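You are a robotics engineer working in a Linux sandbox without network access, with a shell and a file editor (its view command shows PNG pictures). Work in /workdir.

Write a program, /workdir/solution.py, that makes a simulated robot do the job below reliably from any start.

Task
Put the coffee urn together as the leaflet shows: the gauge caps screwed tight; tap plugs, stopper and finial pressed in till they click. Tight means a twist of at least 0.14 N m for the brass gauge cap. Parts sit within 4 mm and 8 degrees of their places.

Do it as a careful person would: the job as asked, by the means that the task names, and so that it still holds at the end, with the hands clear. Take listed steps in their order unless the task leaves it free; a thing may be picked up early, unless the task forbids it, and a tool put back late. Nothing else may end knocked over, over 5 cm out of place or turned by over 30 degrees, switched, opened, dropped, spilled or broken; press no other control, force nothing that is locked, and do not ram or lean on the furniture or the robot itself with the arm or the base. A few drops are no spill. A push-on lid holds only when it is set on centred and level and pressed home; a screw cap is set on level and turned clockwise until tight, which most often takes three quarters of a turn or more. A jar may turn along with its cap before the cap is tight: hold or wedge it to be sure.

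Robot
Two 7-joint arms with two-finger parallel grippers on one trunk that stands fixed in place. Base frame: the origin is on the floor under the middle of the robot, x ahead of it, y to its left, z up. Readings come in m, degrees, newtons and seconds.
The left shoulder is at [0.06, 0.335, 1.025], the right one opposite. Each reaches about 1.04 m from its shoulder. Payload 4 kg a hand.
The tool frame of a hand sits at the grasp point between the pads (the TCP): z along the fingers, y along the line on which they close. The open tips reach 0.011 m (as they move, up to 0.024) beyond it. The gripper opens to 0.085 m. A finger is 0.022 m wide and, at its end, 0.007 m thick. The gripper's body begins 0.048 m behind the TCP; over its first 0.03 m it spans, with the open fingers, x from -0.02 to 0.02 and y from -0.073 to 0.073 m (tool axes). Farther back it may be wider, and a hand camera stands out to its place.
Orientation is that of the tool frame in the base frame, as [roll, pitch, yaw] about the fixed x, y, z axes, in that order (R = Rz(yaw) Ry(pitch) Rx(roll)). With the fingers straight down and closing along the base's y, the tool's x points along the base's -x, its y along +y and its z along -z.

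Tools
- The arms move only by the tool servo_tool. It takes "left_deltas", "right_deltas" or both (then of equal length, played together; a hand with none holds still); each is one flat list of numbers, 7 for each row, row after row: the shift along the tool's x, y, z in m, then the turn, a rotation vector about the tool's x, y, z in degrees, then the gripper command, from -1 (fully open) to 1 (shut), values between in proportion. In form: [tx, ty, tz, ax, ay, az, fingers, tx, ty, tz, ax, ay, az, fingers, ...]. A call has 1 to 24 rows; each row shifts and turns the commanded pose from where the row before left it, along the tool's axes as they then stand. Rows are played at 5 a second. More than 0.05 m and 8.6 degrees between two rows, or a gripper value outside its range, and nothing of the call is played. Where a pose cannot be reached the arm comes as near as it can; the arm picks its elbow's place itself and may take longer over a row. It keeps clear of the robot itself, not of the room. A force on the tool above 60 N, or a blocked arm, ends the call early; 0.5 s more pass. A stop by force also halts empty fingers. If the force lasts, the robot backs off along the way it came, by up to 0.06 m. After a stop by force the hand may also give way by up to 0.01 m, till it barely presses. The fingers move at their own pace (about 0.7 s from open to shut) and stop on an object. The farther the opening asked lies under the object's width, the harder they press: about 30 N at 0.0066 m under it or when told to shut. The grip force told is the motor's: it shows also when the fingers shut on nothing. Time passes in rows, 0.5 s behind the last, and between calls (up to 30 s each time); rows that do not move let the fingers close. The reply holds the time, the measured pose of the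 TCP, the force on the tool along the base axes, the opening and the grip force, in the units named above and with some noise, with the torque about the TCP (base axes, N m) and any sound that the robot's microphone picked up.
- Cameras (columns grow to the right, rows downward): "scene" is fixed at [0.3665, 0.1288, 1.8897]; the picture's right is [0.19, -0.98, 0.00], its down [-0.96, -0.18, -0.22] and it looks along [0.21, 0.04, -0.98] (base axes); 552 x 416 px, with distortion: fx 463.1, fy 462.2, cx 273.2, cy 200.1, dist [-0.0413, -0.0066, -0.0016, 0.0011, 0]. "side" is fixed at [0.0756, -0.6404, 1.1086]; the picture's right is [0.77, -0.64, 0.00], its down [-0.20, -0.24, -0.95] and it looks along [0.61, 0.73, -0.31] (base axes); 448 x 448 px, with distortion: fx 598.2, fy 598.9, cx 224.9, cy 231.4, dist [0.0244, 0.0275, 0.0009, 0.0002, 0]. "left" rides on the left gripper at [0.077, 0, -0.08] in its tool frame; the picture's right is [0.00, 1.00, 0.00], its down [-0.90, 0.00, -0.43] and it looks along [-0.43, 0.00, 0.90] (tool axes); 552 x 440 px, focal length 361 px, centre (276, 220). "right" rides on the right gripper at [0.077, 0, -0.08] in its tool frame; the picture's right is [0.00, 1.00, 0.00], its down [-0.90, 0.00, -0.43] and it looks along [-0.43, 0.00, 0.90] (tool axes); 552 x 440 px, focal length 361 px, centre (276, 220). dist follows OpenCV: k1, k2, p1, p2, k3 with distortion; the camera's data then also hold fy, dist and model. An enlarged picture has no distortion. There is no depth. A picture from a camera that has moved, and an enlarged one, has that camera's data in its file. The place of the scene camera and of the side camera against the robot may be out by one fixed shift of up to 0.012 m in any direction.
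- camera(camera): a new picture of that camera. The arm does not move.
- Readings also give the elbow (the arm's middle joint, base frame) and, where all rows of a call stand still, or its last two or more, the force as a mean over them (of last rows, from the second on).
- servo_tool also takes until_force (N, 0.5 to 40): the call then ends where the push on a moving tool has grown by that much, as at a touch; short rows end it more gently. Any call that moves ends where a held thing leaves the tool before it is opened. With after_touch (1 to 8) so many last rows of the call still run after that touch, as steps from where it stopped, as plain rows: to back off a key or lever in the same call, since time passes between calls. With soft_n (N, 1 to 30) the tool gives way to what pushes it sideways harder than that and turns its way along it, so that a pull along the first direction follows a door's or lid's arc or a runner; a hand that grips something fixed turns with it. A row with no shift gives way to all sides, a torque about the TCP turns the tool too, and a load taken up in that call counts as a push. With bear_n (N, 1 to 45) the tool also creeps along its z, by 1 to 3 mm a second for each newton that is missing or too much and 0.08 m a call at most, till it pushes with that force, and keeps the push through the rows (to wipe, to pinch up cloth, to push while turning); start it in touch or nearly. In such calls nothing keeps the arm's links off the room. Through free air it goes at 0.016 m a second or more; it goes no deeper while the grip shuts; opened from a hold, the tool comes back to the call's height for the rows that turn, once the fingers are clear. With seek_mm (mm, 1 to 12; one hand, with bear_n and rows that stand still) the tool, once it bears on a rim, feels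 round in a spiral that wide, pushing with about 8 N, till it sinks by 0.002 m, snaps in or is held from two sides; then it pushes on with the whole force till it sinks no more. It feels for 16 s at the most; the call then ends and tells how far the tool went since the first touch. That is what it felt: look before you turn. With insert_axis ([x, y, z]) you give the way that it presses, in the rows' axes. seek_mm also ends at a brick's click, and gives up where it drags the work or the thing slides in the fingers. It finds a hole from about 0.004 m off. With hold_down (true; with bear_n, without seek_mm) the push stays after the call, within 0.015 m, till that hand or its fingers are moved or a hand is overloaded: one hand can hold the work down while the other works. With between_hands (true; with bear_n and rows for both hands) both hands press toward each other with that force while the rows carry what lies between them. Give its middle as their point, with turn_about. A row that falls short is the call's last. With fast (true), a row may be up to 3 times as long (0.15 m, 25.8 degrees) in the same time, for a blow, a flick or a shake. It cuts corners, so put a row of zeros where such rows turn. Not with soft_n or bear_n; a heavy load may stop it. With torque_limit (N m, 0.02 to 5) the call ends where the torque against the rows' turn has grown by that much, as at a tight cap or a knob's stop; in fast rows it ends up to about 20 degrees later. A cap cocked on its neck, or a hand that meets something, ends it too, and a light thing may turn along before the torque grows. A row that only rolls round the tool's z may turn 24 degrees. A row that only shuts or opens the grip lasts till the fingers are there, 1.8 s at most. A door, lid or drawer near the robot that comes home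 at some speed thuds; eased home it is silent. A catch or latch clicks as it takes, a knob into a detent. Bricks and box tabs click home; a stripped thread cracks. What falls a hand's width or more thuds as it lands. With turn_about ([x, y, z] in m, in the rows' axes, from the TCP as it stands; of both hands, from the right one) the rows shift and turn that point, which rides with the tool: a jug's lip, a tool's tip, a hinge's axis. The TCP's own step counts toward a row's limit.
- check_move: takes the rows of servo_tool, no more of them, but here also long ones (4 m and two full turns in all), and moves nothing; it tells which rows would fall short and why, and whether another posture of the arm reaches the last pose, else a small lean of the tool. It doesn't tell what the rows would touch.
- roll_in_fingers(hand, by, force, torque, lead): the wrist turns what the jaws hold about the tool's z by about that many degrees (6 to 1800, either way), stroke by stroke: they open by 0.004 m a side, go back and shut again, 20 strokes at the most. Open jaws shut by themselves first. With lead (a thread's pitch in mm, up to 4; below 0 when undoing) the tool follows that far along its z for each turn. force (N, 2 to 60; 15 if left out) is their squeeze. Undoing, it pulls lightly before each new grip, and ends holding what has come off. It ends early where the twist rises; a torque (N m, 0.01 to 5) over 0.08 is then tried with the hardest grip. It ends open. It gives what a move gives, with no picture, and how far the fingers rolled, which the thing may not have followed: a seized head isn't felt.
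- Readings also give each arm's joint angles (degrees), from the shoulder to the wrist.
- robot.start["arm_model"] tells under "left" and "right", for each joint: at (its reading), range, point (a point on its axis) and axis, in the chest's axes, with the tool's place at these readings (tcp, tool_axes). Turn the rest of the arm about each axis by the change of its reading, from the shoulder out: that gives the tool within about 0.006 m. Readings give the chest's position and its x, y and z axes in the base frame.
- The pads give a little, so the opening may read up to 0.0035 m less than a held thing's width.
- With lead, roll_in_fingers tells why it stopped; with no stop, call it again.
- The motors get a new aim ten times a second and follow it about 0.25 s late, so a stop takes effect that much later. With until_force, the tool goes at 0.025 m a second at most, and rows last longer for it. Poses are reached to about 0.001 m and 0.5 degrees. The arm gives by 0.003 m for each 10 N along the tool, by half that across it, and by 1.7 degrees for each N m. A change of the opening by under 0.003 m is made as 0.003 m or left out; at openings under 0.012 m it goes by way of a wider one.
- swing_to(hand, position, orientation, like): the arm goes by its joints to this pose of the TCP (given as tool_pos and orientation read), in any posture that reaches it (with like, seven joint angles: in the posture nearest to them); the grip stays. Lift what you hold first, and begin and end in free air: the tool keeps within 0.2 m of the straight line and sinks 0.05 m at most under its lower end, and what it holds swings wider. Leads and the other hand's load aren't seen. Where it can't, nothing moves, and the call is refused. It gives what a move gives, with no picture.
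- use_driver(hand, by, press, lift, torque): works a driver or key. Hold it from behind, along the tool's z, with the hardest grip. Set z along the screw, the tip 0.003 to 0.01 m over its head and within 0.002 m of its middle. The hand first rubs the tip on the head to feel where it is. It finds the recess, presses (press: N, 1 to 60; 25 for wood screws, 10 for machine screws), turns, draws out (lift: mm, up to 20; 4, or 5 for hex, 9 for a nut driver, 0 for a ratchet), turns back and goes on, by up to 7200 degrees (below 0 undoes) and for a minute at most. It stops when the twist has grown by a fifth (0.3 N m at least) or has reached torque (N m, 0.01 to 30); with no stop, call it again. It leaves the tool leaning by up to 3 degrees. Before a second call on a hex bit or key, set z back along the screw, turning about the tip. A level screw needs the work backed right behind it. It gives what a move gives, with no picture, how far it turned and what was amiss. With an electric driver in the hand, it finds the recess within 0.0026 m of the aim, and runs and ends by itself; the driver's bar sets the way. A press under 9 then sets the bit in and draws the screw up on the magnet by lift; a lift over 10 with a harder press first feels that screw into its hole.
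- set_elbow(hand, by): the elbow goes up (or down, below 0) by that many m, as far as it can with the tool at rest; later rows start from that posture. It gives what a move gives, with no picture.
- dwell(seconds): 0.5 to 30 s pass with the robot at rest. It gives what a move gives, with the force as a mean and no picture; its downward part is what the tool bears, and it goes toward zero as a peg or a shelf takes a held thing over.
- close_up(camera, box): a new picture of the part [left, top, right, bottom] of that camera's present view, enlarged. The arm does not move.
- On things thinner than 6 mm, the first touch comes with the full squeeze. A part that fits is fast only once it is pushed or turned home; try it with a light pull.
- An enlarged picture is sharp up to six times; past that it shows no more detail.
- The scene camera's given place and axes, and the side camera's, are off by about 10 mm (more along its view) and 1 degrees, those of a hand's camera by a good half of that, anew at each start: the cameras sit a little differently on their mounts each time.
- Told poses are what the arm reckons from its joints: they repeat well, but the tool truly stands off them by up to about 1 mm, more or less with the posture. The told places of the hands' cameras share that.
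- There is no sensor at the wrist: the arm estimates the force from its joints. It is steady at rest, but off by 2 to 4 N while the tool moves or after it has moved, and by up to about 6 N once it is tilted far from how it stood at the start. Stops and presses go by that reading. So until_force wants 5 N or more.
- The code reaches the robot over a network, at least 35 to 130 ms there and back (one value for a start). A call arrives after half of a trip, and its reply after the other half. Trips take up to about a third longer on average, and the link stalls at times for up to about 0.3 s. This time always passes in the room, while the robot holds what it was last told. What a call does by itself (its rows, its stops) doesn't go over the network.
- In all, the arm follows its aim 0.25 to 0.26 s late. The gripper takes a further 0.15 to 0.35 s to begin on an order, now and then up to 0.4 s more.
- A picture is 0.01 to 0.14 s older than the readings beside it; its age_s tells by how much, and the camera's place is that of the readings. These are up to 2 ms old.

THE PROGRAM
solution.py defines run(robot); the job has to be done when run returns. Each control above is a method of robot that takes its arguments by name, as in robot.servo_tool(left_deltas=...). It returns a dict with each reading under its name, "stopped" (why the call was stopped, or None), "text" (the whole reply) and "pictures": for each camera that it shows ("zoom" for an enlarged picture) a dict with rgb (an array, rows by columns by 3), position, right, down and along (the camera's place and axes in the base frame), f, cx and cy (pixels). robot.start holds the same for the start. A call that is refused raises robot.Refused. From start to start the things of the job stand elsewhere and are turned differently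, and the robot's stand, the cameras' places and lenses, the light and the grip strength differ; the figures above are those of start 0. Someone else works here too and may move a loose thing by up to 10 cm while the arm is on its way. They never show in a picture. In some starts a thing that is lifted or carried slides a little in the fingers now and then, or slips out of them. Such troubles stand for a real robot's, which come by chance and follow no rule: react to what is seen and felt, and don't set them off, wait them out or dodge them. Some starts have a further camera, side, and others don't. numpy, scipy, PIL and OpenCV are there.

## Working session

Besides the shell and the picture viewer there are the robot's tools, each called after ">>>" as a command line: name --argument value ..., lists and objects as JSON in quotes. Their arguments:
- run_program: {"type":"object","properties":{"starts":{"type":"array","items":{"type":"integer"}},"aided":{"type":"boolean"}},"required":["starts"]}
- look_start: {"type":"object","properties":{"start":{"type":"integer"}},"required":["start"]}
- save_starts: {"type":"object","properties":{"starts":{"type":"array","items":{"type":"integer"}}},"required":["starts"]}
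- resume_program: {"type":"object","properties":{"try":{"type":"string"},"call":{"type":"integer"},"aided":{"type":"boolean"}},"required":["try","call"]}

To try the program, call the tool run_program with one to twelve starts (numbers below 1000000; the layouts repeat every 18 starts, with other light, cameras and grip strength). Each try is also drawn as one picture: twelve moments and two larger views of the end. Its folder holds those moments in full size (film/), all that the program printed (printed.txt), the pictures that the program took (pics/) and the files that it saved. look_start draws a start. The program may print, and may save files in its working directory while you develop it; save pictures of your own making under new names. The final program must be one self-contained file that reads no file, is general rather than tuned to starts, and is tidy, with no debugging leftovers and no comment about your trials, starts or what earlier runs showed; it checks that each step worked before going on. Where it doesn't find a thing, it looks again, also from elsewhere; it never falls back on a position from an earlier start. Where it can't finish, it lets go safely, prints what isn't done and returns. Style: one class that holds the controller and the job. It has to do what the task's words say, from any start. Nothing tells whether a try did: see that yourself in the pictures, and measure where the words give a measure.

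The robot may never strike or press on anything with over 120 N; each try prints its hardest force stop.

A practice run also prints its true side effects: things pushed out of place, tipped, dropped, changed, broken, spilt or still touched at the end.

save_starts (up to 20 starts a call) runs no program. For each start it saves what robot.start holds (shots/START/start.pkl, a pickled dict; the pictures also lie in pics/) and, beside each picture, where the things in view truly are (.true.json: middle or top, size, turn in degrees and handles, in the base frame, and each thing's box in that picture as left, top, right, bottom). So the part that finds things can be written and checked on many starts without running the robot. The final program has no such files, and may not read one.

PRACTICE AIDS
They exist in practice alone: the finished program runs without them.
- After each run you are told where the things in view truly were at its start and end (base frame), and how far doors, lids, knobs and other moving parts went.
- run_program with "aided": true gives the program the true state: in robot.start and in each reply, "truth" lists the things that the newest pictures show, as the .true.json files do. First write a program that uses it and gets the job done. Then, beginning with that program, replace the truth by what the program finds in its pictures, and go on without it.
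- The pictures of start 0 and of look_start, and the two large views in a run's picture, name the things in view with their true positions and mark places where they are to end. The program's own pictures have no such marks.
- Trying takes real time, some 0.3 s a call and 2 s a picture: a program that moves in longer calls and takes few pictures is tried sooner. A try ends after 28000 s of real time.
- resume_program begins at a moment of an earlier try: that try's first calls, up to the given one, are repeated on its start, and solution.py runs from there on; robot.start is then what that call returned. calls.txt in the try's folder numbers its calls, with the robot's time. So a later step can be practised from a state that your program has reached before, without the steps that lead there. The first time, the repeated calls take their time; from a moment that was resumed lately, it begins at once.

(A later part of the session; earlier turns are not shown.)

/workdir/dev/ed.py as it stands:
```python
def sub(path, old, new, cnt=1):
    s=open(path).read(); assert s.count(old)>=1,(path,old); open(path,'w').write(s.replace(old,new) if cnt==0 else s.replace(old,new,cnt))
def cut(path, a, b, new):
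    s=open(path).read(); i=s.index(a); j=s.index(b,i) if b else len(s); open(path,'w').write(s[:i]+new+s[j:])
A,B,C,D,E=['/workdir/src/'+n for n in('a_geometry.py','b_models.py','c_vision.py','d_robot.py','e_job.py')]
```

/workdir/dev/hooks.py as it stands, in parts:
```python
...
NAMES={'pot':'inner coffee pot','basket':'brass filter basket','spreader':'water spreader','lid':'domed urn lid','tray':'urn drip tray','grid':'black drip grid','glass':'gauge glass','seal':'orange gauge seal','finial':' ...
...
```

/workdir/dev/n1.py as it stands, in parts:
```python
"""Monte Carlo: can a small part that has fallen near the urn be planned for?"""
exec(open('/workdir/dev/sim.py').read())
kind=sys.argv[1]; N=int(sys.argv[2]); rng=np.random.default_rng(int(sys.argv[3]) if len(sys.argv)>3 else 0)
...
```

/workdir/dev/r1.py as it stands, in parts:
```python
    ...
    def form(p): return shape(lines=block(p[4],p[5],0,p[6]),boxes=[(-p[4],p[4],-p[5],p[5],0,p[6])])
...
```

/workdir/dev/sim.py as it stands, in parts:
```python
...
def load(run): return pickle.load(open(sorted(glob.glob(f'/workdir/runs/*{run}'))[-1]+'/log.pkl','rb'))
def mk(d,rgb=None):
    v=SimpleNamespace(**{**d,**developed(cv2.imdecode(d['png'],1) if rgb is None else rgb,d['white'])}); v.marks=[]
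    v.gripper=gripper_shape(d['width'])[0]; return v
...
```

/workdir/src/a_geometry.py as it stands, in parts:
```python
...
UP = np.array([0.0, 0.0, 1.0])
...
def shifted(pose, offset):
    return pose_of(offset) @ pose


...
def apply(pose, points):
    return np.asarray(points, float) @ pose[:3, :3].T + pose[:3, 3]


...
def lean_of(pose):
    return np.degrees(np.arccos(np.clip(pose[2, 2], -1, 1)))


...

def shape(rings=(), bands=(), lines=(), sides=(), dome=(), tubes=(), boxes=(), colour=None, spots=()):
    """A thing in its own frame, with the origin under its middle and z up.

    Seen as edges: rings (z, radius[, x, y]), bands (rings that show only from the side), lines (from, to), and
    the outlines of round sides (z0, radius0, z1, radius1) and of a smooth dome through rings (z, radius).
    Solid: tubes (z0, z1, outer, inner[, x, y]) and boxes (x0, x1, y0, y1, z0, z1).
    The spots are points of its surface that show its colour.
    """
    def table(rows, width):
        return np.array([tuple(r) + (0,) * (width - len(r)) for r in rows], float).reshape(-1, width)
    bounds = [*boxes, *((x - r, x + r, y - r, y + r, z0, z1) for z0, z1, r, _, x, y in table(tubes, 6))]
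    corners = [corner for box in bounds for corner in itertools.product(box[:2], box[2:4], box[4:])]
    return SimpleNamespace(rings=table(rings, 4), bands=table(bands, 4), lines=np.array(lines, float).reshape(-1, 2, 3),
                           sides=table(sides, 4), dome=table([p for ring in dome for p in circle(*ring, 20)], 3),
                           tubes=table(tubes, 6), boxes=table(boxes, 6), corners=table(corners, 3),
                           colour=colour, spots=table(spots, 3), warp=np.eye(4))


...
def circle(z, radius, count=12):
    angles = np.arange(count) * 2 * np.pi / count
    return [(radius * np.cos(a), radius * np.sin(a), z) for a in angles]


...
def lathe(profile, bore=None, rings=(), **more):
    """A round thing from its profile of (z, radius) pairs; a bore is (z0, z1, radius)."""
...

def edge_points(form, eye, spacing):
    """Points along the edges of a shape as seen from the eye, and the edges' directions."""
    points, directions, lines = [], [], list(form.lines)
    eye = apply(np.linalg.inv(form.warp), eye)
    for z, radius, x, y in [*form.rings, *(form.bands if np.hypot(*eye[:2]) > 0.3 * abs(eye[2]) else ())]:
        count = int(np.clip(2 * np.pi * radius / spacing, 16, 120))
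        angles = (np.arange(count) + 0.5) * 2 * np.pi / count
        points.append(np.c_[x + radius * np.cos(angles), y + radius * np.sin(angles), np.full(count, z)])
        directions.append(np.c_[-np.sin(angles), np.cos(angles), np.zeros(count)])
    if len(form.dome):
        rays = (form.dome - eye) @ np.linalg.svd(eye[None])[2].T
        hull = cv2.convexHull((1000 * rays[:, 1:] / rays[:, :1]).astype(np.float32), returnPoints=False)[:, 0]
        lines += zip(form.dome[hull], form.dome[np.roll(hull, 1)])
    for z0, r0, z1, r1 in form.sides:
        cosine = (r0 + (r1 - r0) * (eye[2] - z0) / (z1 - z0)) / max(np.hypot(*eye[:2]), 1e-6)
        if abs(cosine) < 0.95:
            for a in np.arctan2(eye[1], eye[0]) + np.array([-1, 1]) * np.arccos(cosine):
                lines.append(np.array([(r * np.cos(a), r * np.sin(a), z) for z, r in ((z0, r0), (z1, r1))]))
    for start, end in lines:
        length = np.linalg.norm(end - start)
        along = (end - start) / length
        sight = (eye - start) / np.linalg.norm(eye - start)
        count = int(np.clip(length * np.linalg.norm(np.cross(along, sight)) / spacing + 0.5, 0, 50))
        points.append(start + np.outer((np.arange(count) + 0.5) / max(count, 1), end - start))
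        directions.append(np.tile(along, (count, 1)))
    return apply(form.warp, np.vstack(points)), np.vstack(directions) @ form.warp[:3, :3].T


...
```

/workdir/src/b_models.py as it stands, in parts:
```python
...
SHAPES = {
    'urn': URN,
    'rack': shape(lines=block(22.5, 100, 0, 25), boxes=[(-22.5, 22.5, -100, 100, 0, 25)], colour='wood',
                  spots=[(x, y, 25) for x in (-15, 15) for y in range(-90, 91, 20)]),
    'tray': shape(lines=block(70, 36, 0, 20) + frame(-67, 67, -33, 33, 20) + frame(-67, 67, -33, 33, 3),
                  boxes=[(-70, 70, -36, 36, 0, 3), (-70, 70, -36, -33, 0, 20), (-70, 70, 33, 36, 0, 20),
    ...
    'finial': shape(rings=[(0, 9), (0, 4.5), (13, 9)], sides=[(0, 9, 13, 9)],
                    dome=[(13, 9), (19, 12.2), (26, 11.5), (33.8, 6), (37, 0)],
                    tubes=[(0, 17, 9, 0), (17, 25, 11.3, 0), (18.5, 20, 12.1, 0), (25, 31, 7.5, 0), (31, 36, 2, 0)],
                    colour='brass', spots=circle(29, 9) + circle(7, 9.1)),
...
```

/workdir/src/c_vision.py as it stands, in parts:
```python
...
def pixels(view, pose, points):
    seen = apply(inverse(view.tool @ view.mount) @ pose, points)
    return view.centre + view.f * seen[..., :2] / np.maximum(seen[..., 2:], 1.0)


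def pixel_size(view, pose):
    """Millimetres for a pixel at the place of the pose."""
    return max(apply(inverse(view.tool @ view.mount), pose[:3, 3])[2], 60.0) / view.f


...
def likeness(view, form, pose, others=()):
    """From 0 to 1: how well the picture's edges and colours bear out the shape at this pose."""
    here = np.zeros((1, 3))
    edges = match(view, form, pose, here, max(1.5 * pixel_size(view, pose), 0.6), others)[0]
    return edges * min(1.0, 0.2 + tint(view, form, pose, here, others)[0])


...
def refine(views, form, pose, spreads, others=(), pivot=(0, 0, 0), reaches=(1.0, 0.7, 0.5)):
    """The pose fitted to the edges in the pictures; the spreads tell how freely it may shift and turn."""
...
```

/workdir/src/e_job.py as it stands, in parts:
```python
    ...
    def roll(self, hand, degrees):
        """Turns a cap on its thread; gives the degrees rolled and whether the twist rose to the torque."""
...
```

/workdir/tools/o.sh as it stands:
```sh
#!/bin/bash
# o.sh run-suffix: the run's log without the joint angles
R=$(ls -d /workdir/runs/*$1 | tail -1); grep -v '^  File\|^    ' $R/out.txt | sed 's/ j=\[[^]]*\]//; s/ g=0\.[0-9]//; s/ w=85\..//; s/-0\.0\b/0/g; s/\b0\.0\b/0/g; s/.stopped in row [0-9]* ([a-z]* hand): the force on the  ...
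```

```bash
cd /workdir; tools/o.sh 049_start114 | awk '/pick seal/{f=1} /pick cap/{f=0} f' | cut -c1-170 | head -150
```

```text
   pick seal right 11.06 31.70 30.00 150.00
#234 t=370 r [548.0 -47.9 786.6] e[-0.8 -1.0 -1.4][-0.3 0.3 -0.3] F[-0.4 -2.7 1.0] w=31.4  p81
   before [-0.4 -0.2 -0.1] 0.82 | true-est [-0.4 -0.2 -0.9] tilt 0
#236 t=371 r [549.3 -47.4 773.5] e[0.9 -0.3 0.6][0.2 -0.2 -0.2] F[-0.3 -1.6 1.6] w=31.4 
#237 t=373 r [548.5 -46.7 747.4] e[0.1 0.4 -0.5][-0.2 0.2 0.3] F[-0.2 -1.4 1.0] w=31.4 
#238 t=374 r [548.2 -47.1 747.6]  F[-0.4 -2.2 0.1] w=13.2 
#239 t=376 r [548.2 -47.1 747.6]  F[-0.4 -2.2 0.1] w=31.4 
#240 t=378 r [548.6 -46.7 788.5] e[0.2 0.4 0.6][-0.1 0 0.2] F[0.9 -1.6 -1.4] w=31.4 
Trying again: the fingers did not get round the seal.
#242 t=381 r [571.2 -168.7 1100.0] e[-0.9 -1.7 -0.7][0.2 -0.2 -0.1] F[-0.2 -1.4 -0.1]  p82 p83
   lead seal [555.0 -102.5 725.0] 0.63 | true-est [-1.0 -1.5 -1.0] tilt 0 p84
   lead seal [575.8 64.1 843.9] () () p85
   lead seal [640.0 -278.9 753.4] () ()
#248 t=384 r [722.1 -151.3 1072.3] e[-0.5 0.7 -1.2][0.2 -0.1 -0.1] F[0.1 -0.5 0.1]  p86 p87
   examined seal [554.8 -103.6 725.0] 0.00 (0.84 0.81) True | true-est [-0.8 -0.4 -1.0] tilt 0
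   pick seal right 11.51 31.70 1.60 150.00
#252 t=391 r [549.8 -104.2 789.5] e[-0.4 -0.5 1.5][-0.1 0.3 -0.1] F[0 -2.5 -0.2] w=32.0  p88
   before [-0.2 -0.5 -0.1] 0.85 | true-est [-0.6 0.1 -0.9] tilt 0
#254 t=392 r [550.4 -105.1 771.8] e[0.4 -0.9 -1.1][0 -0.2 0] F[0.5 -1.9 1.8] w=32.0 
#255 t=394 r [549.5 -103.9 747.8] e[-0.5 0.3 -0.1][0 -0.2 0] F[-0.9 -1.4 1.1] w=32.0 
#256 t=395 r [550.0 -103.8 748.8]  F[0.5 -2.0 0.8] w=14.5 g=2.8 
#257 t=397 r [549.5 -103.8 788.0] e[-0.5 0.4 0.1][-0.1 -0.2 -0.1] F[0 -2.2 -1.6] w=14.5 g=2.9  p89
   grip 0.77 | true-est [-1.2 0.7 -1.2] tilt 1
   place 9.99 30.00
#260 t=402 r [618.1 147.0 978.6] e[-1.3 -0.2 -0.1][0.2 -0.1 0.3] F[1.7 -2.8 -1.8] w=14.5 g=3.5  p90
   grip 0.62 | true-est [-0.3 0.6 -1.8] tilt 1
   base urn [-0.1 0.2 -0.4] -0.16 0.73
#262 t=404 r [619.0 147.3 961.6] e[-0.4 -0.3 0.3][0 0 -0.1] F[-1.1 -1.6 2.2] w=14.5 g=3.3  p91
   grip 0.68 | true-est [-1.1 0.4 -1.8] tilt 1
   base urn [0.1 -0.1 0.2] -0.12 0.72
#264 t=405 r [620.1 147.4 959.5] e[0.6 0 -0.1][0.1 -0.1 -0.3] F[-0.7 -0.8 1.7] w=14.5 g=3.5 
#265 t=406 r [618.8 147.1 956.1] e[-0.7 -0.3 0][0.1 -0.1 0.2] F[0.1 -0.8 1.0] w=14.5 g=3.2 
#266 t=407 r [619.1 148.0 956.3]  F[0.3 -0.8 -0.3] w=17.2 
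#267 t=410 r [619.6 147.3 945.3] e[0.1 -0.1 2.2][0.1 0.1 0.4] F[-0.1 -1.4 3.9] w=18.5 g=7.3 
#268 t=411 r [620.0 146.9 945.3] e[0.4 -0.4 0][0.3 0.2 -0.1] F[0.9 -1.3 1.9] w=18.5 g=7.2 
   height 0.00 | true-est [0.1 0.6 -2.5] tilt 3
#269 t=412 r [620.0 146.9 945.2]  F[1.3 -1.0 1.4] w=26.1 
#270 t=413 r [619.5 147.9 952.8] e[0 0.5 0.2][-0.1 0.2 0.3] F[1.9 -1.0 -0.5] w=26.1 
#271 t=414 r [619.5 147.9 952.8]  F[1.8 -1.0 -0.4] w=14.9 
   free 14.90 | true-est [0.5 0.3 -0.8] tilt 0
#272 t=416 r [619.5 147.9 952.8]  F[1.8 -1.1 -0.4] w=26.1 
#273 t=418 r [619.6 147.2 994.9] e[0.1 -0.7 0.1][0 0 0] F[0 -1.9 -1.6] w=26.1  p92
#275 t=420 r [524.2 92.1 1009.3] e[-0.3 0.2 -0.6][0.1 -0.1 0] F[1.2 0 0.2] w=26.1  p93
   seated seal [1.0 -0.6 -0.9] 0.82 0.78 | true-est [-0.4 0.9 0.2] tilt 0 at [-93.0 40.0 199.0] z [195.0 204.0] yaw -76.0
#278 t=422 r [571.5 -167.0 1101.7] e[-0.6 0 1.0][0 -0.1 -0.1] F[0.4 -0.4 0.2]  p94
   pick seal right 10.26 31.70 45.00 158.00
#281 t=427 r [516.2 -41.9 787.2] e[-0.1 0.3 -0.9][-0.2 -0.1 0] F[0.8 -1.6 0.3] w=32.0  p95
   before [-0.4 0 -0.1] 0.83 | true-est [-0.5 0.5 -0.9] tilt 0
#283 t=428 r [516.0 -42.3 773.1] e[0.1 -0.2 0.1][-0.2 -0.1 0] F[1.4 -1.3 2.0] w=32.0 
#284 t=430 r [515.7 -42.2 747.9] e[-0.2 -0.1 -0.1][0.3 0.1 0] F[1.1 -1.1 2.1] w=32.0 
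#285 t=432 r [515.8 -42.3 747.2]  F[1.4 -2.0 1.6] w=15.8 g=1.6 ['stopped in row 1 (right hand): the held thing left the tool; the commanded pose is now the measured one']
#286 t=434 r [516.0 -42.2 788.0] e[0.1 -0.1 0][0.1 -0.1 -0.1] F[1.2 -1.0 -1.4] w=12.9  p96
Trying again: the seal has slipped out of the fingers.
#289 t=436 r [571.9 -166.1 1101.0] e[-0.2 0.9 0.3][0 -0.1 -0.2] F[-0.2 -1.3 -0.5] w=84.8  p97 p98
   lead seal [515.0 -40.0 725.0] 0.66 | true-est [-1.0 -0.8 -1.0] tilt 0 p99
   lead seal [576.0 62.6 844.2] () ()
#294 t=440 r [590.5 108.0 1109.9] e[-1.6 0 -0.8][-0.1 0 0.3] F[-1.2 -1.8 0] w=84.8  p100 p101
   examined seal [515.1 -41.5 725.0] 0.00 (0.81 0.77) True | true-est [-1.1 -1.5 -1.0] tilt 0
   pick seal right 10.16 31.70 38.86 158.00
#298 t=446 r [513.4 -41.8 787.6] e[-1.1 0.3 -0.5][-0.1 0 -0.1] F[0.4 0.1 0] w=31.7  p102
   before [-0.4 -1.1 -0.1] 0.81 | true-est [-0.7 -0.3 -0.9] tilt 0
#300 t=447 r [514.7 -42.9 773.5] e[0.7 0.3 0.5][-0.1 0 -0.1] F[-0.5 -0.4 -0.1] w=32.0 
#301 t=449 r [514.2 -43.6 747.6] e[0.2 -0.4 -0.4][0.4 0.2 0] F[0.7 -0.7 2.3] w=31.7 
#302 t=450 r [514.0 -43.5 748.5]  F[0.2 -1.2 1.8] w=13.9 g=3.5 
#303 t=452 r [513.9 -43.0 787.2] e[-0.1 0.2 -0.8][-0.1 -0.1 0] F[0.7 -0.8 -0.9] w=13.9 g=4.0  p103
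   grip 0.68 | true-est [-0.8 0.3 -1.4] tilt 0
   place 10.91 45.00
#306 t=456 r [621.9 69.1 978.2] e[-0.5 0.4 -0.3][-0.1 -0.1 -0.1] F[-1.1 0 -1.2] w=13.9 g=3.9  p104
   grip 0.64 | true-est [-0.9 0 -0.4] tilt 0
   base urn [-0.1 -0.2 -0.4] -0.04 0.72
#308 t=458 r [622.6 68.6 961.0] e[0.2 0.1 0][-0.1 0.1 0.3] F[2.0 -1.8 2.6] w=13.9 g=3.4  p105
   grip 0.64 | true-est [-0.4 0.5 -1.2] tilt 0
   base urn [0.1 0.1 0.5] -0.14 0.70
#310 t=459 r [622.1 68.7 960.3] e[-0.4 0.1 0.8][0 0.1 -0.1] F[1.1 -1.3 2.1] w=13.9 g=3.7 
#311 t=460 r [622.6 69.0 955.6] e[0.1 0.4 -0.4][0 0.1 -0.1] F[0.7 -1.5 2.5] w=13.9 g=4.2 
#312 t=462 r [622.3 68.8 955.5]  F[-0.8 -0.5 0.4] w=17.2 
#313 t=464 r [623.1 68.2 943.3] e[0.6 -0.4 0.3][0.1 0 0] F[1.2 -1.2 -0.8] w=18.2 g=2.8 
   height 0.00 | true-est [-1.0 -0.2 8.5] tilt 4
#314 t=465 r [623.2 68.3 943.1]  F[1.3 -1.3 -0.9] w=25.7 
#315 t=467 r [621.9 69.0 953.0] e[-0.6 0.4 0.5][0.1 0 0] F[0.7 -2.7 -1.3] w=25.7 
#316 t=468 r [622.2 68.9 953.0]  F[-0.1 -2.9 0] w=18.2 g=13.9 
   ! 18.20 | true-est [-0.3 0.4 5.2] tilt 9
#317 t=469 r [622.0 68.8 952.6]  F[-0.1 -2.7 -1.3] w=25.7 
#318 t=470 r [622.3 69.2 948.1] e[-0.2 0.6 0.1][-0.4 -0.1 -0.1] F[-0.6 -2.8 0] w=25.7 
#319 t=472 r [622.3 69.1 948.2]  F[-0.6 -3.0 -0.2] w=18.2 g=10.3 
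#320 t=473 r [623.0 68.6 959.3] e[0.5 0 -0.2][0.1 0 0] F[0.4 -1.6 -0.5] w=18.2 g=10.0 
#321 t=474 r [623.1 68.6 959.3]  F[0.5 -1.5 -0.5] w=18.2 g=27.0 
#322 t=476 r [622.5 68.2 979.5] e[-0.6 -0.4 0][0 0 0] F[1.5 -1.4 -1.4] w=18.2 g=27.7 
Trying again: the seal got stuck on the end of the glass. p106
#325 t=479 r [717.1 -90.6 786.7] e[-1.7 -0.1 -1.1][0.1 0.1 0.1] F[1.6 -0.6 -0.6] w=18.2 g=27.7 
#326 t=482 r [719.7 -90.5 749.0] e[0.9 0 2.2][0.1 0.1 -0.4] F[1.1 -1.0 2.4] w=18.2 g=27.7 [STOP]
#327 t=483 r [719.7 -90.5 749.0]  F[0.8 -1.0 2.0] w=25.7 
   ! set down 0.00 22.30 | true-est [0 1.0 -1.0] tilt 0
#328 t=485 r [718.5 -90.9 787.9] e[-0.3 -0.4 0.1][0.1 0.1 0.1] F[0 -2.7 -0.1] w=25.7 
Trying again: the seal has to be taken anew.
#330 t=489 r [591.9 109.6 1109.6] e[-0.2 1.6 -1.1][-0.3 -0.1 -0.1] F[1.0 -1.3 0.7]  p107 p108
   lead seal [720.0 -90.0 725.0] 0.62 | true-est [0 -1.2 -1.0] tilt 0 p109
   lead seal [623.3 69.6 929.8] () () p110
   lead seal [743.5 429.7 779.2] 0.13 | true-est [-106.3 -288.5 139.8] tilt 67 p111
   lead seal [764.7 421.7 779.2] 0.09 | true-est [-129.7 -276.1 139.8] tilt 45 p112
   lead seal [725.0 442.9 779.2] 0.18 | true-est [-101.0 -295.1 139.8] tilt 67 p113
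   lead seal [576.1 73.4 842.1] () ()
#339 t=493 r [571.7 -167.4 1100.9] e[-0.4 -0.4 0.2][0.3 -0.1 0] F[-0.4 -0.5 1.1]  p114 p115
   examined seal [721.1 -88.5 725.0] 0.00 (0.76 0.81) True | true-est [-1.1 -0.5 -1.0] tilt 0
   pick seal right 10.17 31.70 13.39 158.00
#343 t=499 r [720.7 -89.6 786.9] e[0.5 -0.9 -1.2][-0.1 0.2 0] F[0.3 -1.1 -1.2] w=31.7  p116
   before [0 -1.3 -0.1] 0.85 | true-est [-1.0 0.8 -0.9] tilt 0
#345 t=501 r [720.0 -89.2 773.5] e[-0.2 0.8 0.5][-0.1 0.2 0] F[0.3 -1.1 0.8] w=31.7 
#346 t=502 r [720.2 -90.4 747.4] e[0 -0.4 -0.6][-0.1 -0.2 -0.1] F[0.7 -1.2 1.2] w=31.7 
#347 t=504 r [720.2 -90.5 747.3]  F[0.7 -1.3 1.3] w=13.9 g=3.8 
#348 t=506 r [719.5 -89.4 788.3] e[-0.7 0.6 0.3][0.4 -0.1 0] F[0.7 -1.4 -2.2] w=13.9 g=3.6  p117
   grip 0.69 | true-est [-0.4 0 0.2] tilt 1
   place 11.70 45.00
#351 t=510 r [622.3 68.5 977.9] e[-0.1 -0.4 -0.4][0.2 0 0.4] F[0.4 -1.5 0.9] w=13.9 g=4.5  p118
   grip 0.67 | true-est [-0.2 0.7 -0.4] tilt 0
   base urn [-0.2 0 -0.1] -0.05 0.71
#353 t=511 r [622.6 68.8 961.6] e[0.3 -0.1 0.4][-0.3 -0.1 -0.3] F[0.8 -0.3 1.5] w=13.9 g=3.4  p119
   grip 0.65 | true-est [-0.5 0.6 -0.1] tilt 0
   base urn [0.1 0 -0.2] -0.16 0.70
#355 t=513 r [622.9 68.7 958.7] e[0.5 -0.3 -0.4][-0.3 0 -0.2] F[0.6 -2.0 1.4] w=13.9 g=3.7 
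#356 t=514 r [621.7 69.1 955.5] e[-0.7 0.1 -0.1][0.1 0.1 0.4] F[0.2 -1.1 0.4] w=13.9 g=3.6 
#357 t=515 r [621.7 69.1 955.5]  F[0.4 -1.0 0.5] w=17.2 g=1.0 
#358 t=518 r [622.7 68.7 947.9] e[0.3 -0.3 5.3][0.4 0 -0.1] F[0.9 -1.4 5.6] w=18.2 g=6.7 
#359 t=519 r [622.2 68.4 948.1] e[-0.5 -0.3 0.2][0.3 0.3 0] F[0.8 -1.0 0.3] w=18.2 g=6.5 
   height 0.00 | true-est [-0.9 -0.4 0.4] tilt 12
#360 t=520 r [623.4 68.7 948.1]  F[0.6 -0.7 0] w=26.1 
#361 t=521 r [622.0 69.0 952.9] e[-0.4 0 0.8][-0.2 -0.3 -0.1] F[1.3 -0.3 0.9] w=26.1 
#362 t=522 r [622.0 68.9 952.8]  F[1.2 -0.3 1.0] w=18.2 g=13.8 
   ! 18.20 | true-est [-0.2 0.3 6.5] tilt 11
#363 t=523 r [622.0 68.9 952.8]  F[1.3 -0.2 1.0] w=25.7 
#364 t=524 r [622.2 69.0 946.9] e[-0.2 0 -0.7][-0.2 0.2 -0.1] F[1.3 -1.1 0.7] w=25.7 
#365 t=526 r [622.4 68.8 947.2]  F[1.4 -0.9 1.0] w=18.2 g=10.7 
#366 t=527 r [622.8 68.9 959.1] e[0.4 -0.1 0][0.1 0.2 -0.1] F[0 -2.1 -0.1] w=18.2 g=9.7 
#367 t=528 r [622.3 68.8 958.8]  F[-0.3 -1.9 0.6] w=18.2 g=28.2 
#368 t=530 r [622.6 68.6 979.3] e[0.3 -0.2 0.2][0 0 0] F[1.3 -0.6 -1.2] w=18.2 g=27.6 
Trying again: the seal got stuck on the end of the glass. p120
#371 t=534 r [718.8 -90.5 788.2] e[-0.1 -0.2 0.6][-0.2 0 0.2] F[0.4 0.7 -0.6] w=18.2 g=27.6 
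#372 t=536 r [718.8 -90.3 747.6] e[-0.1 0 1.0][-0.2 0 0.2] F[-0.7 -1.0 2.8] w=18.2 g=28.1 
#373 t=538 r [718.5 -90.3 746.6]  F[-0.1 -0.7 0.4] w=25.7 
   ! set down 0.00 22.39 | true-est [0 0 -1.0] tilt 0
#374 t=539 r [718.8 -89.9 787.0] e[-0.1 0.4 -0.6][0.3 0.2 -0.3] F[0.6 -0.4 -1.5] w=25.7 
Trying again: the seal has to be taken anew.
#376 t=542 r [723.3 -151.7 1074.0] e[0.7 0.3 0.5][-0.2 0.1 0.1] F[1.4 -0.6 0.5] w=84.8  p121 p122
   lead seal [720.0 -87.5 725.0] 0.68 | true-est [0 -0.3 -1.0] tilt 23 p123
   lead seal [624.2 -121.3 755.4] () () p124
   lead seal [638.1 -223.9 755.4] () ()
#382 t=546 r [590.8 108.0 1110.8] e[-1.3 0 0.1][0 -0.3 0.1] F[-0.5 -1.4 1.1] w=84.8  p125 p126
   examined seal [720.5 -89.7 725.0] 0.00 (0.84 0.79) True | true-est [-0.5 -0.3 -1.0] tilt 0
   pick seal right 10.16 31.70 14.03 158.00
#386 t=552 r [719.4 -89.6 787.4] e[-0.2 0.3 -0.7][0.2 0 -0.3] F[0.5 -0.5 -0.5] w=31.7  p127
```

```bash
cd /workdir; for d in runs/04[5-9]*; do echo "== $(basename $d) $(awk '/pick seal/{f=1} /pick cap/{f=0} f' $d/out.txt | grep '^   height\|^   ! 1[0-9]\|^   free' | sed 's/   height 0.00 | true-est//; s/   free.*/ ok;/; s/   ! .*/ STUCK;/' | tr -d '\n')"; done; tools/o.sh 049_start113 | sed -n 1,140p | grep -n 'red plug\|gone\|rack'; python3 tools/pv.py 049_start113 65 66 67 73 c=4 s=0.8 n=0
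```

```text
== 045_start10  [0.9 0.0 2.6] tilt 6 ok; [1.4 -0.3 1.7] tilt 3 ok;
== 045_start11  [0.2 0.3 -2.9] tilt 0 ok; [-0.9 0.3 -4.8] tilt 0 STUCK; [-0.1 0.2 -2.8] tilt 0 ok;
== 045_start13  [1.1 0.3 -2.5] tilt 0 ok; [0.4 -0.3 7.8] tilt 5 ok;
== 045_start14  [-1.5 -1.3 3.5] tilt 24 STUCK; [-0.1 0.2 9.0] tilt 2 ok; [0.3 -0.0 1.9] tilt 1 ok;
== 045_start15 
== 046_start0 
== 046_start1 
== 046_start2 
== 046_start3 
== 047_start0  [0.3 -0.7 -3.8] tilt 0 ok; [0.8 0.1 -2.2] tilt 0 ok;
== 047_start15  [-0.8 0.4 -5.1] tilt 0 ok; [-0.3 0.5 -2.7] tilt 0 ok;
== 047_start16  [-0.4 -0.1 -2.1] tilt 0 ok; [0.3 0.3 -0.4] tilt 4 ok;
== 047_start17  [-0.3 0.4 -1.2] tilt 1 ok; [0.0 0.1 10.3] tilt 12 STUCK; [0.0 0.2 2.1] tilt 3 ok;
== 048_start15  [-0.4 0.2 -0.1] tilt 3 ok;
== 048_start16  [-0.6 -0.7 5.9] tilt 25 STUCK; [-0.1 0.2 1.6] tilt 6 ok; [0.5 -0.1 -0.1] tilt 0 ok;
== 049_start112  [-0.5 -0.5 10.2] tilt 3 STUCK; [0.1 -1.0 -3.2] tilt 0 ok; [0.7 -0.5 -2.0] tilt 4 ok;
== 049_start113  [0.0 -0.2 -1.9] tilt 0 ok; [-0.2 -0.8 -2.6] tilt 0 ok;
== 049_start114  [0.1 0.6 -2.5] tilt 3 ok; [-1.0 -0.2 8.5] tilt 4 STUCK; [-0.9 -0.4 0.4] tilt 12 STUCK; [-0.5 -0.1 0.2] tilt 2 ok;
== 049_start115  [0.0 0.2 -0.9] tilt 2 ok; [-0.2 -0.6 -1.8] tilt 0 ok;
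28:   confirm rack [627.7 -212.7 720.0] 0.62 0.60 ()  p17
30:   confirm red plug [615.6 -289.2 727.0] 0.52 0.30 () | true-est [-0.6 -1.8 0] tilt 0 p19
91:   confirm red plug [614.8 -289.6 726.9] 0.48 0.30 () | true-est [0.2 -1.4 0.1] tilt 0
120:   lead red plug [865.4 341.9 741.0] 0.21 | true-est [-238.1 -626.9 7.0] tilt 75
122:   examined red plug [859.4 350.1 759.3] 175.59 (0.03 0.18) False | true-est [-244.4 -641.1 -11.2] tilt 176
128:   lead red plug [567.4 69.5 840.4] 0.21 | true-est [44.5 -363.6 -92.3] tilt 165 p56
129:   lead red plug [889.1 442.4 741.4] 0.18 | true-est [-258.9 -730.3 6.6] tilt 75
131:   examined red plug [567.3 67.2 822.5] 175.48 (0.03 0.40) True | true-est [47.7 -358.2 -74.4] tilt 175
133:   examined red plug [861.5 427.4 762.8] 60.39 (0.19 0.19) False | true-est [-246.6 -718.4 -14.8] tilt 60
135:   confirm red plug [614.9 -289.4 726.9] 0.51 0.30 () | true-est [0.1 -1.6 0.1] tilt 0 p63
136:   lead red plug [613.9 -289.7 747.8] 0.42 | true-est [1.1 1.7 0] tilt 0 p64
137:   lead red plug [567.4 69.5 840.4] 0.24 | true-est [44.5 -348.3 -92.3] tilt 150
139:   examined red plug [614.4 -292.1 741.3] 0.00 (0.39 0.48) True | true-est [0.6 1.1 6.6] tilt 0
140:   pick red plug right 55.82 14.20 -9.23 180.00
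```

View /workdir/v/a.png

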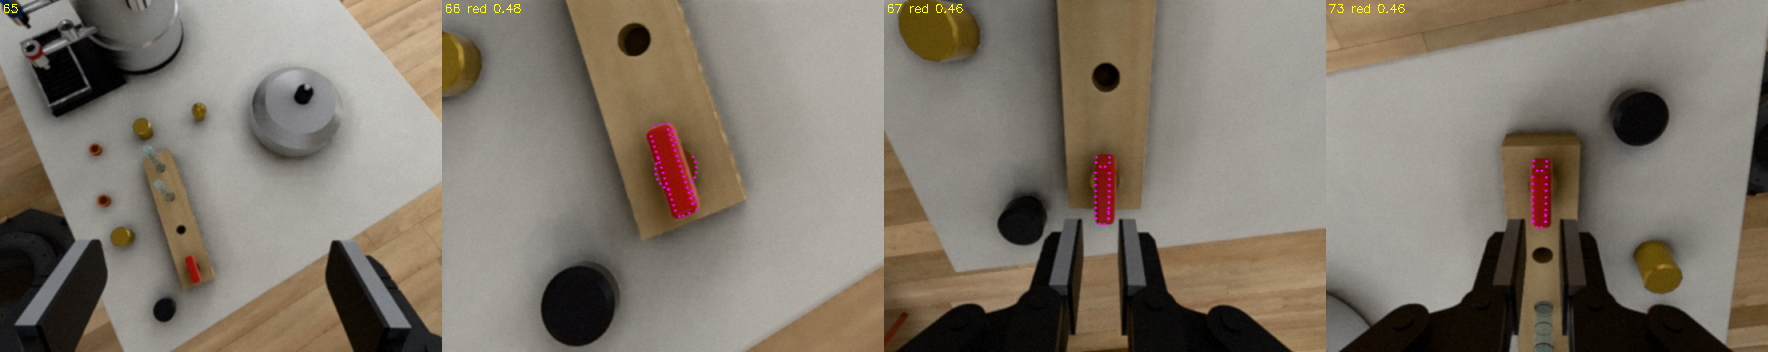

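```bash
cd /workdir; cat > dev/q1.py <<'E'
exec(open('/workdir/dev/sim.py').read())
cases=[]
for run in ('049_start112','049_start113','049_start114','049_start115'):
    for d in load(run):
        m=[m for m in d['marks'] if 'plug' in m[0] and m[2]>0.25]
        if m: cases.append((run,{k:v for k,v in d.items()},m[-1][0],m[-1][1],m[-1][2]))
pickle.dump(cases,open('/tmp/plugs.pkl','wb')); print(len(cases))
ims=[]
for run,d,k,p,q in cases[::max(1,len(cases)//24)][:24]:
    v=mk(d); c=pixels(v,p,[(0,0,24)])[0]; r=32/pixel_size(v,p); s=120/r
    im=cv2.warpAffine(v.rgb[...,::-1],np.array([[s,0,120-(c[0]-.5)*s],[0,s,120-(c[1]-.5)*s]]),(240,240),flags=cv2.INTER_CUBIC); cv2.putText(im,f'{q:.2f}',(2,12),0,.45,(0,255,255)); ims.append(im)
ims+=[ims[0]*0]*(-len(ims)%8); cv2.imwrite('v/a.png',np.vstack([np.hstack(ims[i:i+8]) for i in range(0,len(ims),8)]))
E
python3 dev/q1.py
```

```text
81
```

View /workdir/v/a.png

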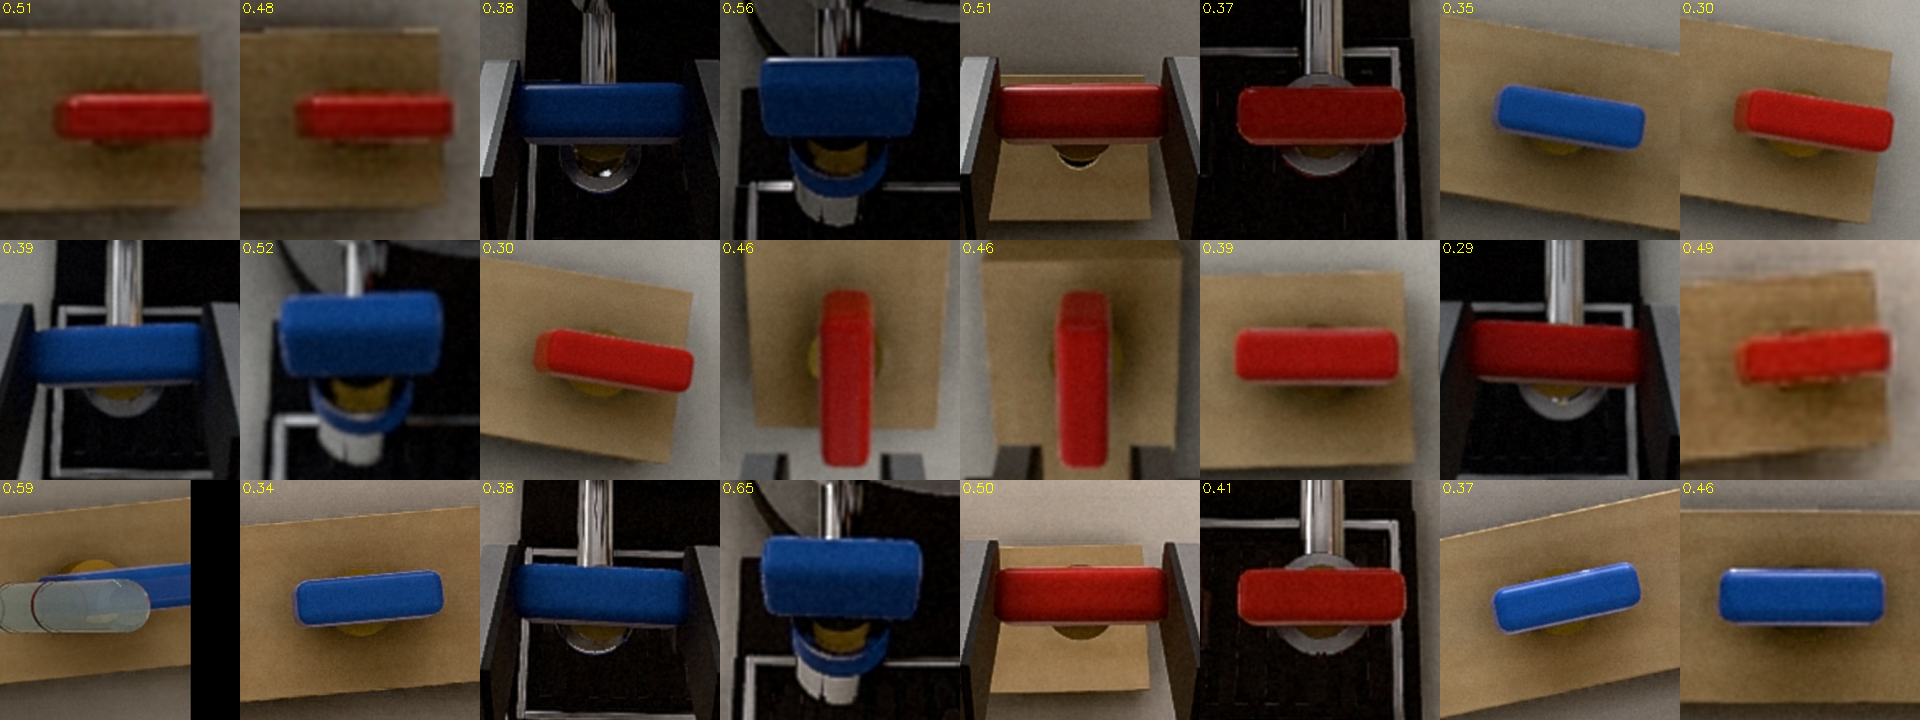

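```bash
cd /workdir; cat > /tmp/e.py <<'E'
exec(open('/workdir/dev/ed.py').read())
sub(A,"sides=(), dome=(), tubes","sides=(), hull=(), tubes")
sub(A,"and of a smooth dome through rings (z, radius).","and of a smooth body that spans the hull's points.")
sub(A,"dome=table([p for ring in dome for p in circle(*ring, 20)], 3),","hull=table(hull, 3),")
sub(A,"""    if len(form.dome):
        rays = (form.dome - eye) @ np.linalg.svd(eye[None])[2].T
        hull = cv2.convexHull((1000 * rays[:, 1:] / rays[:, :1]).astype(np.float32), returnPoints=False)[:, 0]
        lines += zip(form.dome[hull], form.dome[np.roll(hull, 1)])
""","""    if len(form.hull):
        rays = (form.hull - eye) @ np.linalg.svd(eye[None])[2].T
        rim = cv2.convexHull((1000 * rays[:, 1:] / rays[:, :1]).astype(np.float32), returnPoints=False)[:, 0]
        lines += zip(form.hull[rim], form.hull[np.roll(rim, 1)])
""")
sub(B,"""                    dome=[(13, 9), (19, 12.2), (26, 11.5), (33.8, 6), (37, 0)],
""","""                    hull=[p for ring in ((13, 9), (19, 12.2), (26, 11.5), (33.8, 6), (37, 0)) for p in circle(*ring, 20)],
""")
sub(A,"""def edge_points(""",'''def rounded(x, y, z0, z1, radius):
    """Points on the rounded corners of a box that reaches x and y to either side."""
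    ways = np.array([way for way in itertools.product((0, 1, 2), repeat=3) if 2 in way], float)
    corner = (x, y, (z1 - z0) / 2) + radius * (ways / np.linalg.norm(ways, axis=1, keepdims=True) - 1)
    return [point * signs + UP * (z0 + z1) / 2 for point in corner for signs in itertools.product((-1, 1), repeat=3)]


def edge_points(''')
E
python3 /tmp/e.py; cat > dev/q2.py <<'E'
exec(open('/workdir/dev/sim.py').read())
cases=pickle.load(open('/tmp/plugs.pkl','rb'))
V=[]
for run,d,k,p,q in cases:
    v=mk(d)
    if pixel_size(v,p)>0.8 or lean_of(p)>8 or d['n']<0: continue
    t=[t for t in d['truth'] if t['name']==NAMES[k]]
    if not t or np.linalg.norm(np.array(t[0]['centre'])*1000-apply(p,(0,0,21)))>8: continue
    p=shifted(p,UP*(t[0]['centre'][2]*1000-p[2,3]-21))
    others=[(SHAPES[x.kind],x.pose) for x in d['things'] if x.kind!=k]
    V.append((v,k,p,others))
print(len(V))
def model(k,P):
    hx,hy,z0,z1,r=P
    return lathe([(0, 6), (18, 6), (18, 8.5), (22, 8.5)], hull=rounded(hx,hy,z0,z1,r), boxes=[(-hx+.3*r,hx-.3*r,-hy+.3*r,hy-.3*r,z0+.3*r,z1-.3*r)],colour=SHAPES[k].colour,spots=[(x, y, z) for y in (-12, -4, 4, 12) for x, z in ((0, 42), (-5.5, 33), (5.5, 33))])
def score(P,refit=True):
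    F={k:model(k,P) if P is not None else SHAPES[k] for k in('blue plug','red plug')}; qs=[]
    for i,(v,k,p,o) in enumerate(V):
        p2=refine([v],F[k],p,[2,2,.01,0,0,2],o,reaches=(1.5,1,.5))
        qs.append(likeness(v,F[k],p2,o))
    return np.array(qs)
q=score(None); print('old',q.mean(),np.sort(q)[:8])
P=np.array([5.5,18,22,42,2.5]); best=score(P).mean(); print(best)
for st in (.6,.3,.15):
    for it in range(2):
        for i in range(5):
            for sg in(1,-1):
                while True:
                    Q=P.copy(); Q[i]+=sg*st; s=score(Q).mean()
                    if s>best: P,best=Q,s
                    else: break
    print(st,P,best,flush=True)
print(np.sort(score(P)).round(2))
E
time python3 dev/q2.py
```

```text
66
old 0.39820598860585193 [0.19 0.25 0.28 0.29 0.29 0.3  0.3  0.3 ]
0.47951812353570716
0.6 [ 4.9 17.4 22.6 42.   1.9] 0.5055065599143149
0.3 [ 5.2 17.4 22.9 41.7  1.9] 0.5104647474441063
0.15 [ 5.05 17.55 22.9  40.95  1.75] 0.5191239511882197
[0.27 0.29 0.34 0.35 0.37 0.38 0.39 0.4  0.41 0.41 0.41 0.43 0.43 0.44 0.44 0.46 0.46 0.46 0.47 0.47 0.47 0.48 0.48 0.49 0.49 0.5  0.5  0.5  0.5  0.5  0.5  0.51 0.51 0.51 0.51 0.51 0.52 0.53 0.54
 0.55 0.56 0.57 0.57 0.57 0.57 0.58 0.58 0.59 0.59 0.6  0.61 0.61 0.62 0.62 0.62 0.64 0.64 0.64 0.64 0.65 0.65 0.65 0.67 0.67 0.68 0.68]
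real	3m36.716s
user	3m33.735s
sys	0m1.203s
```

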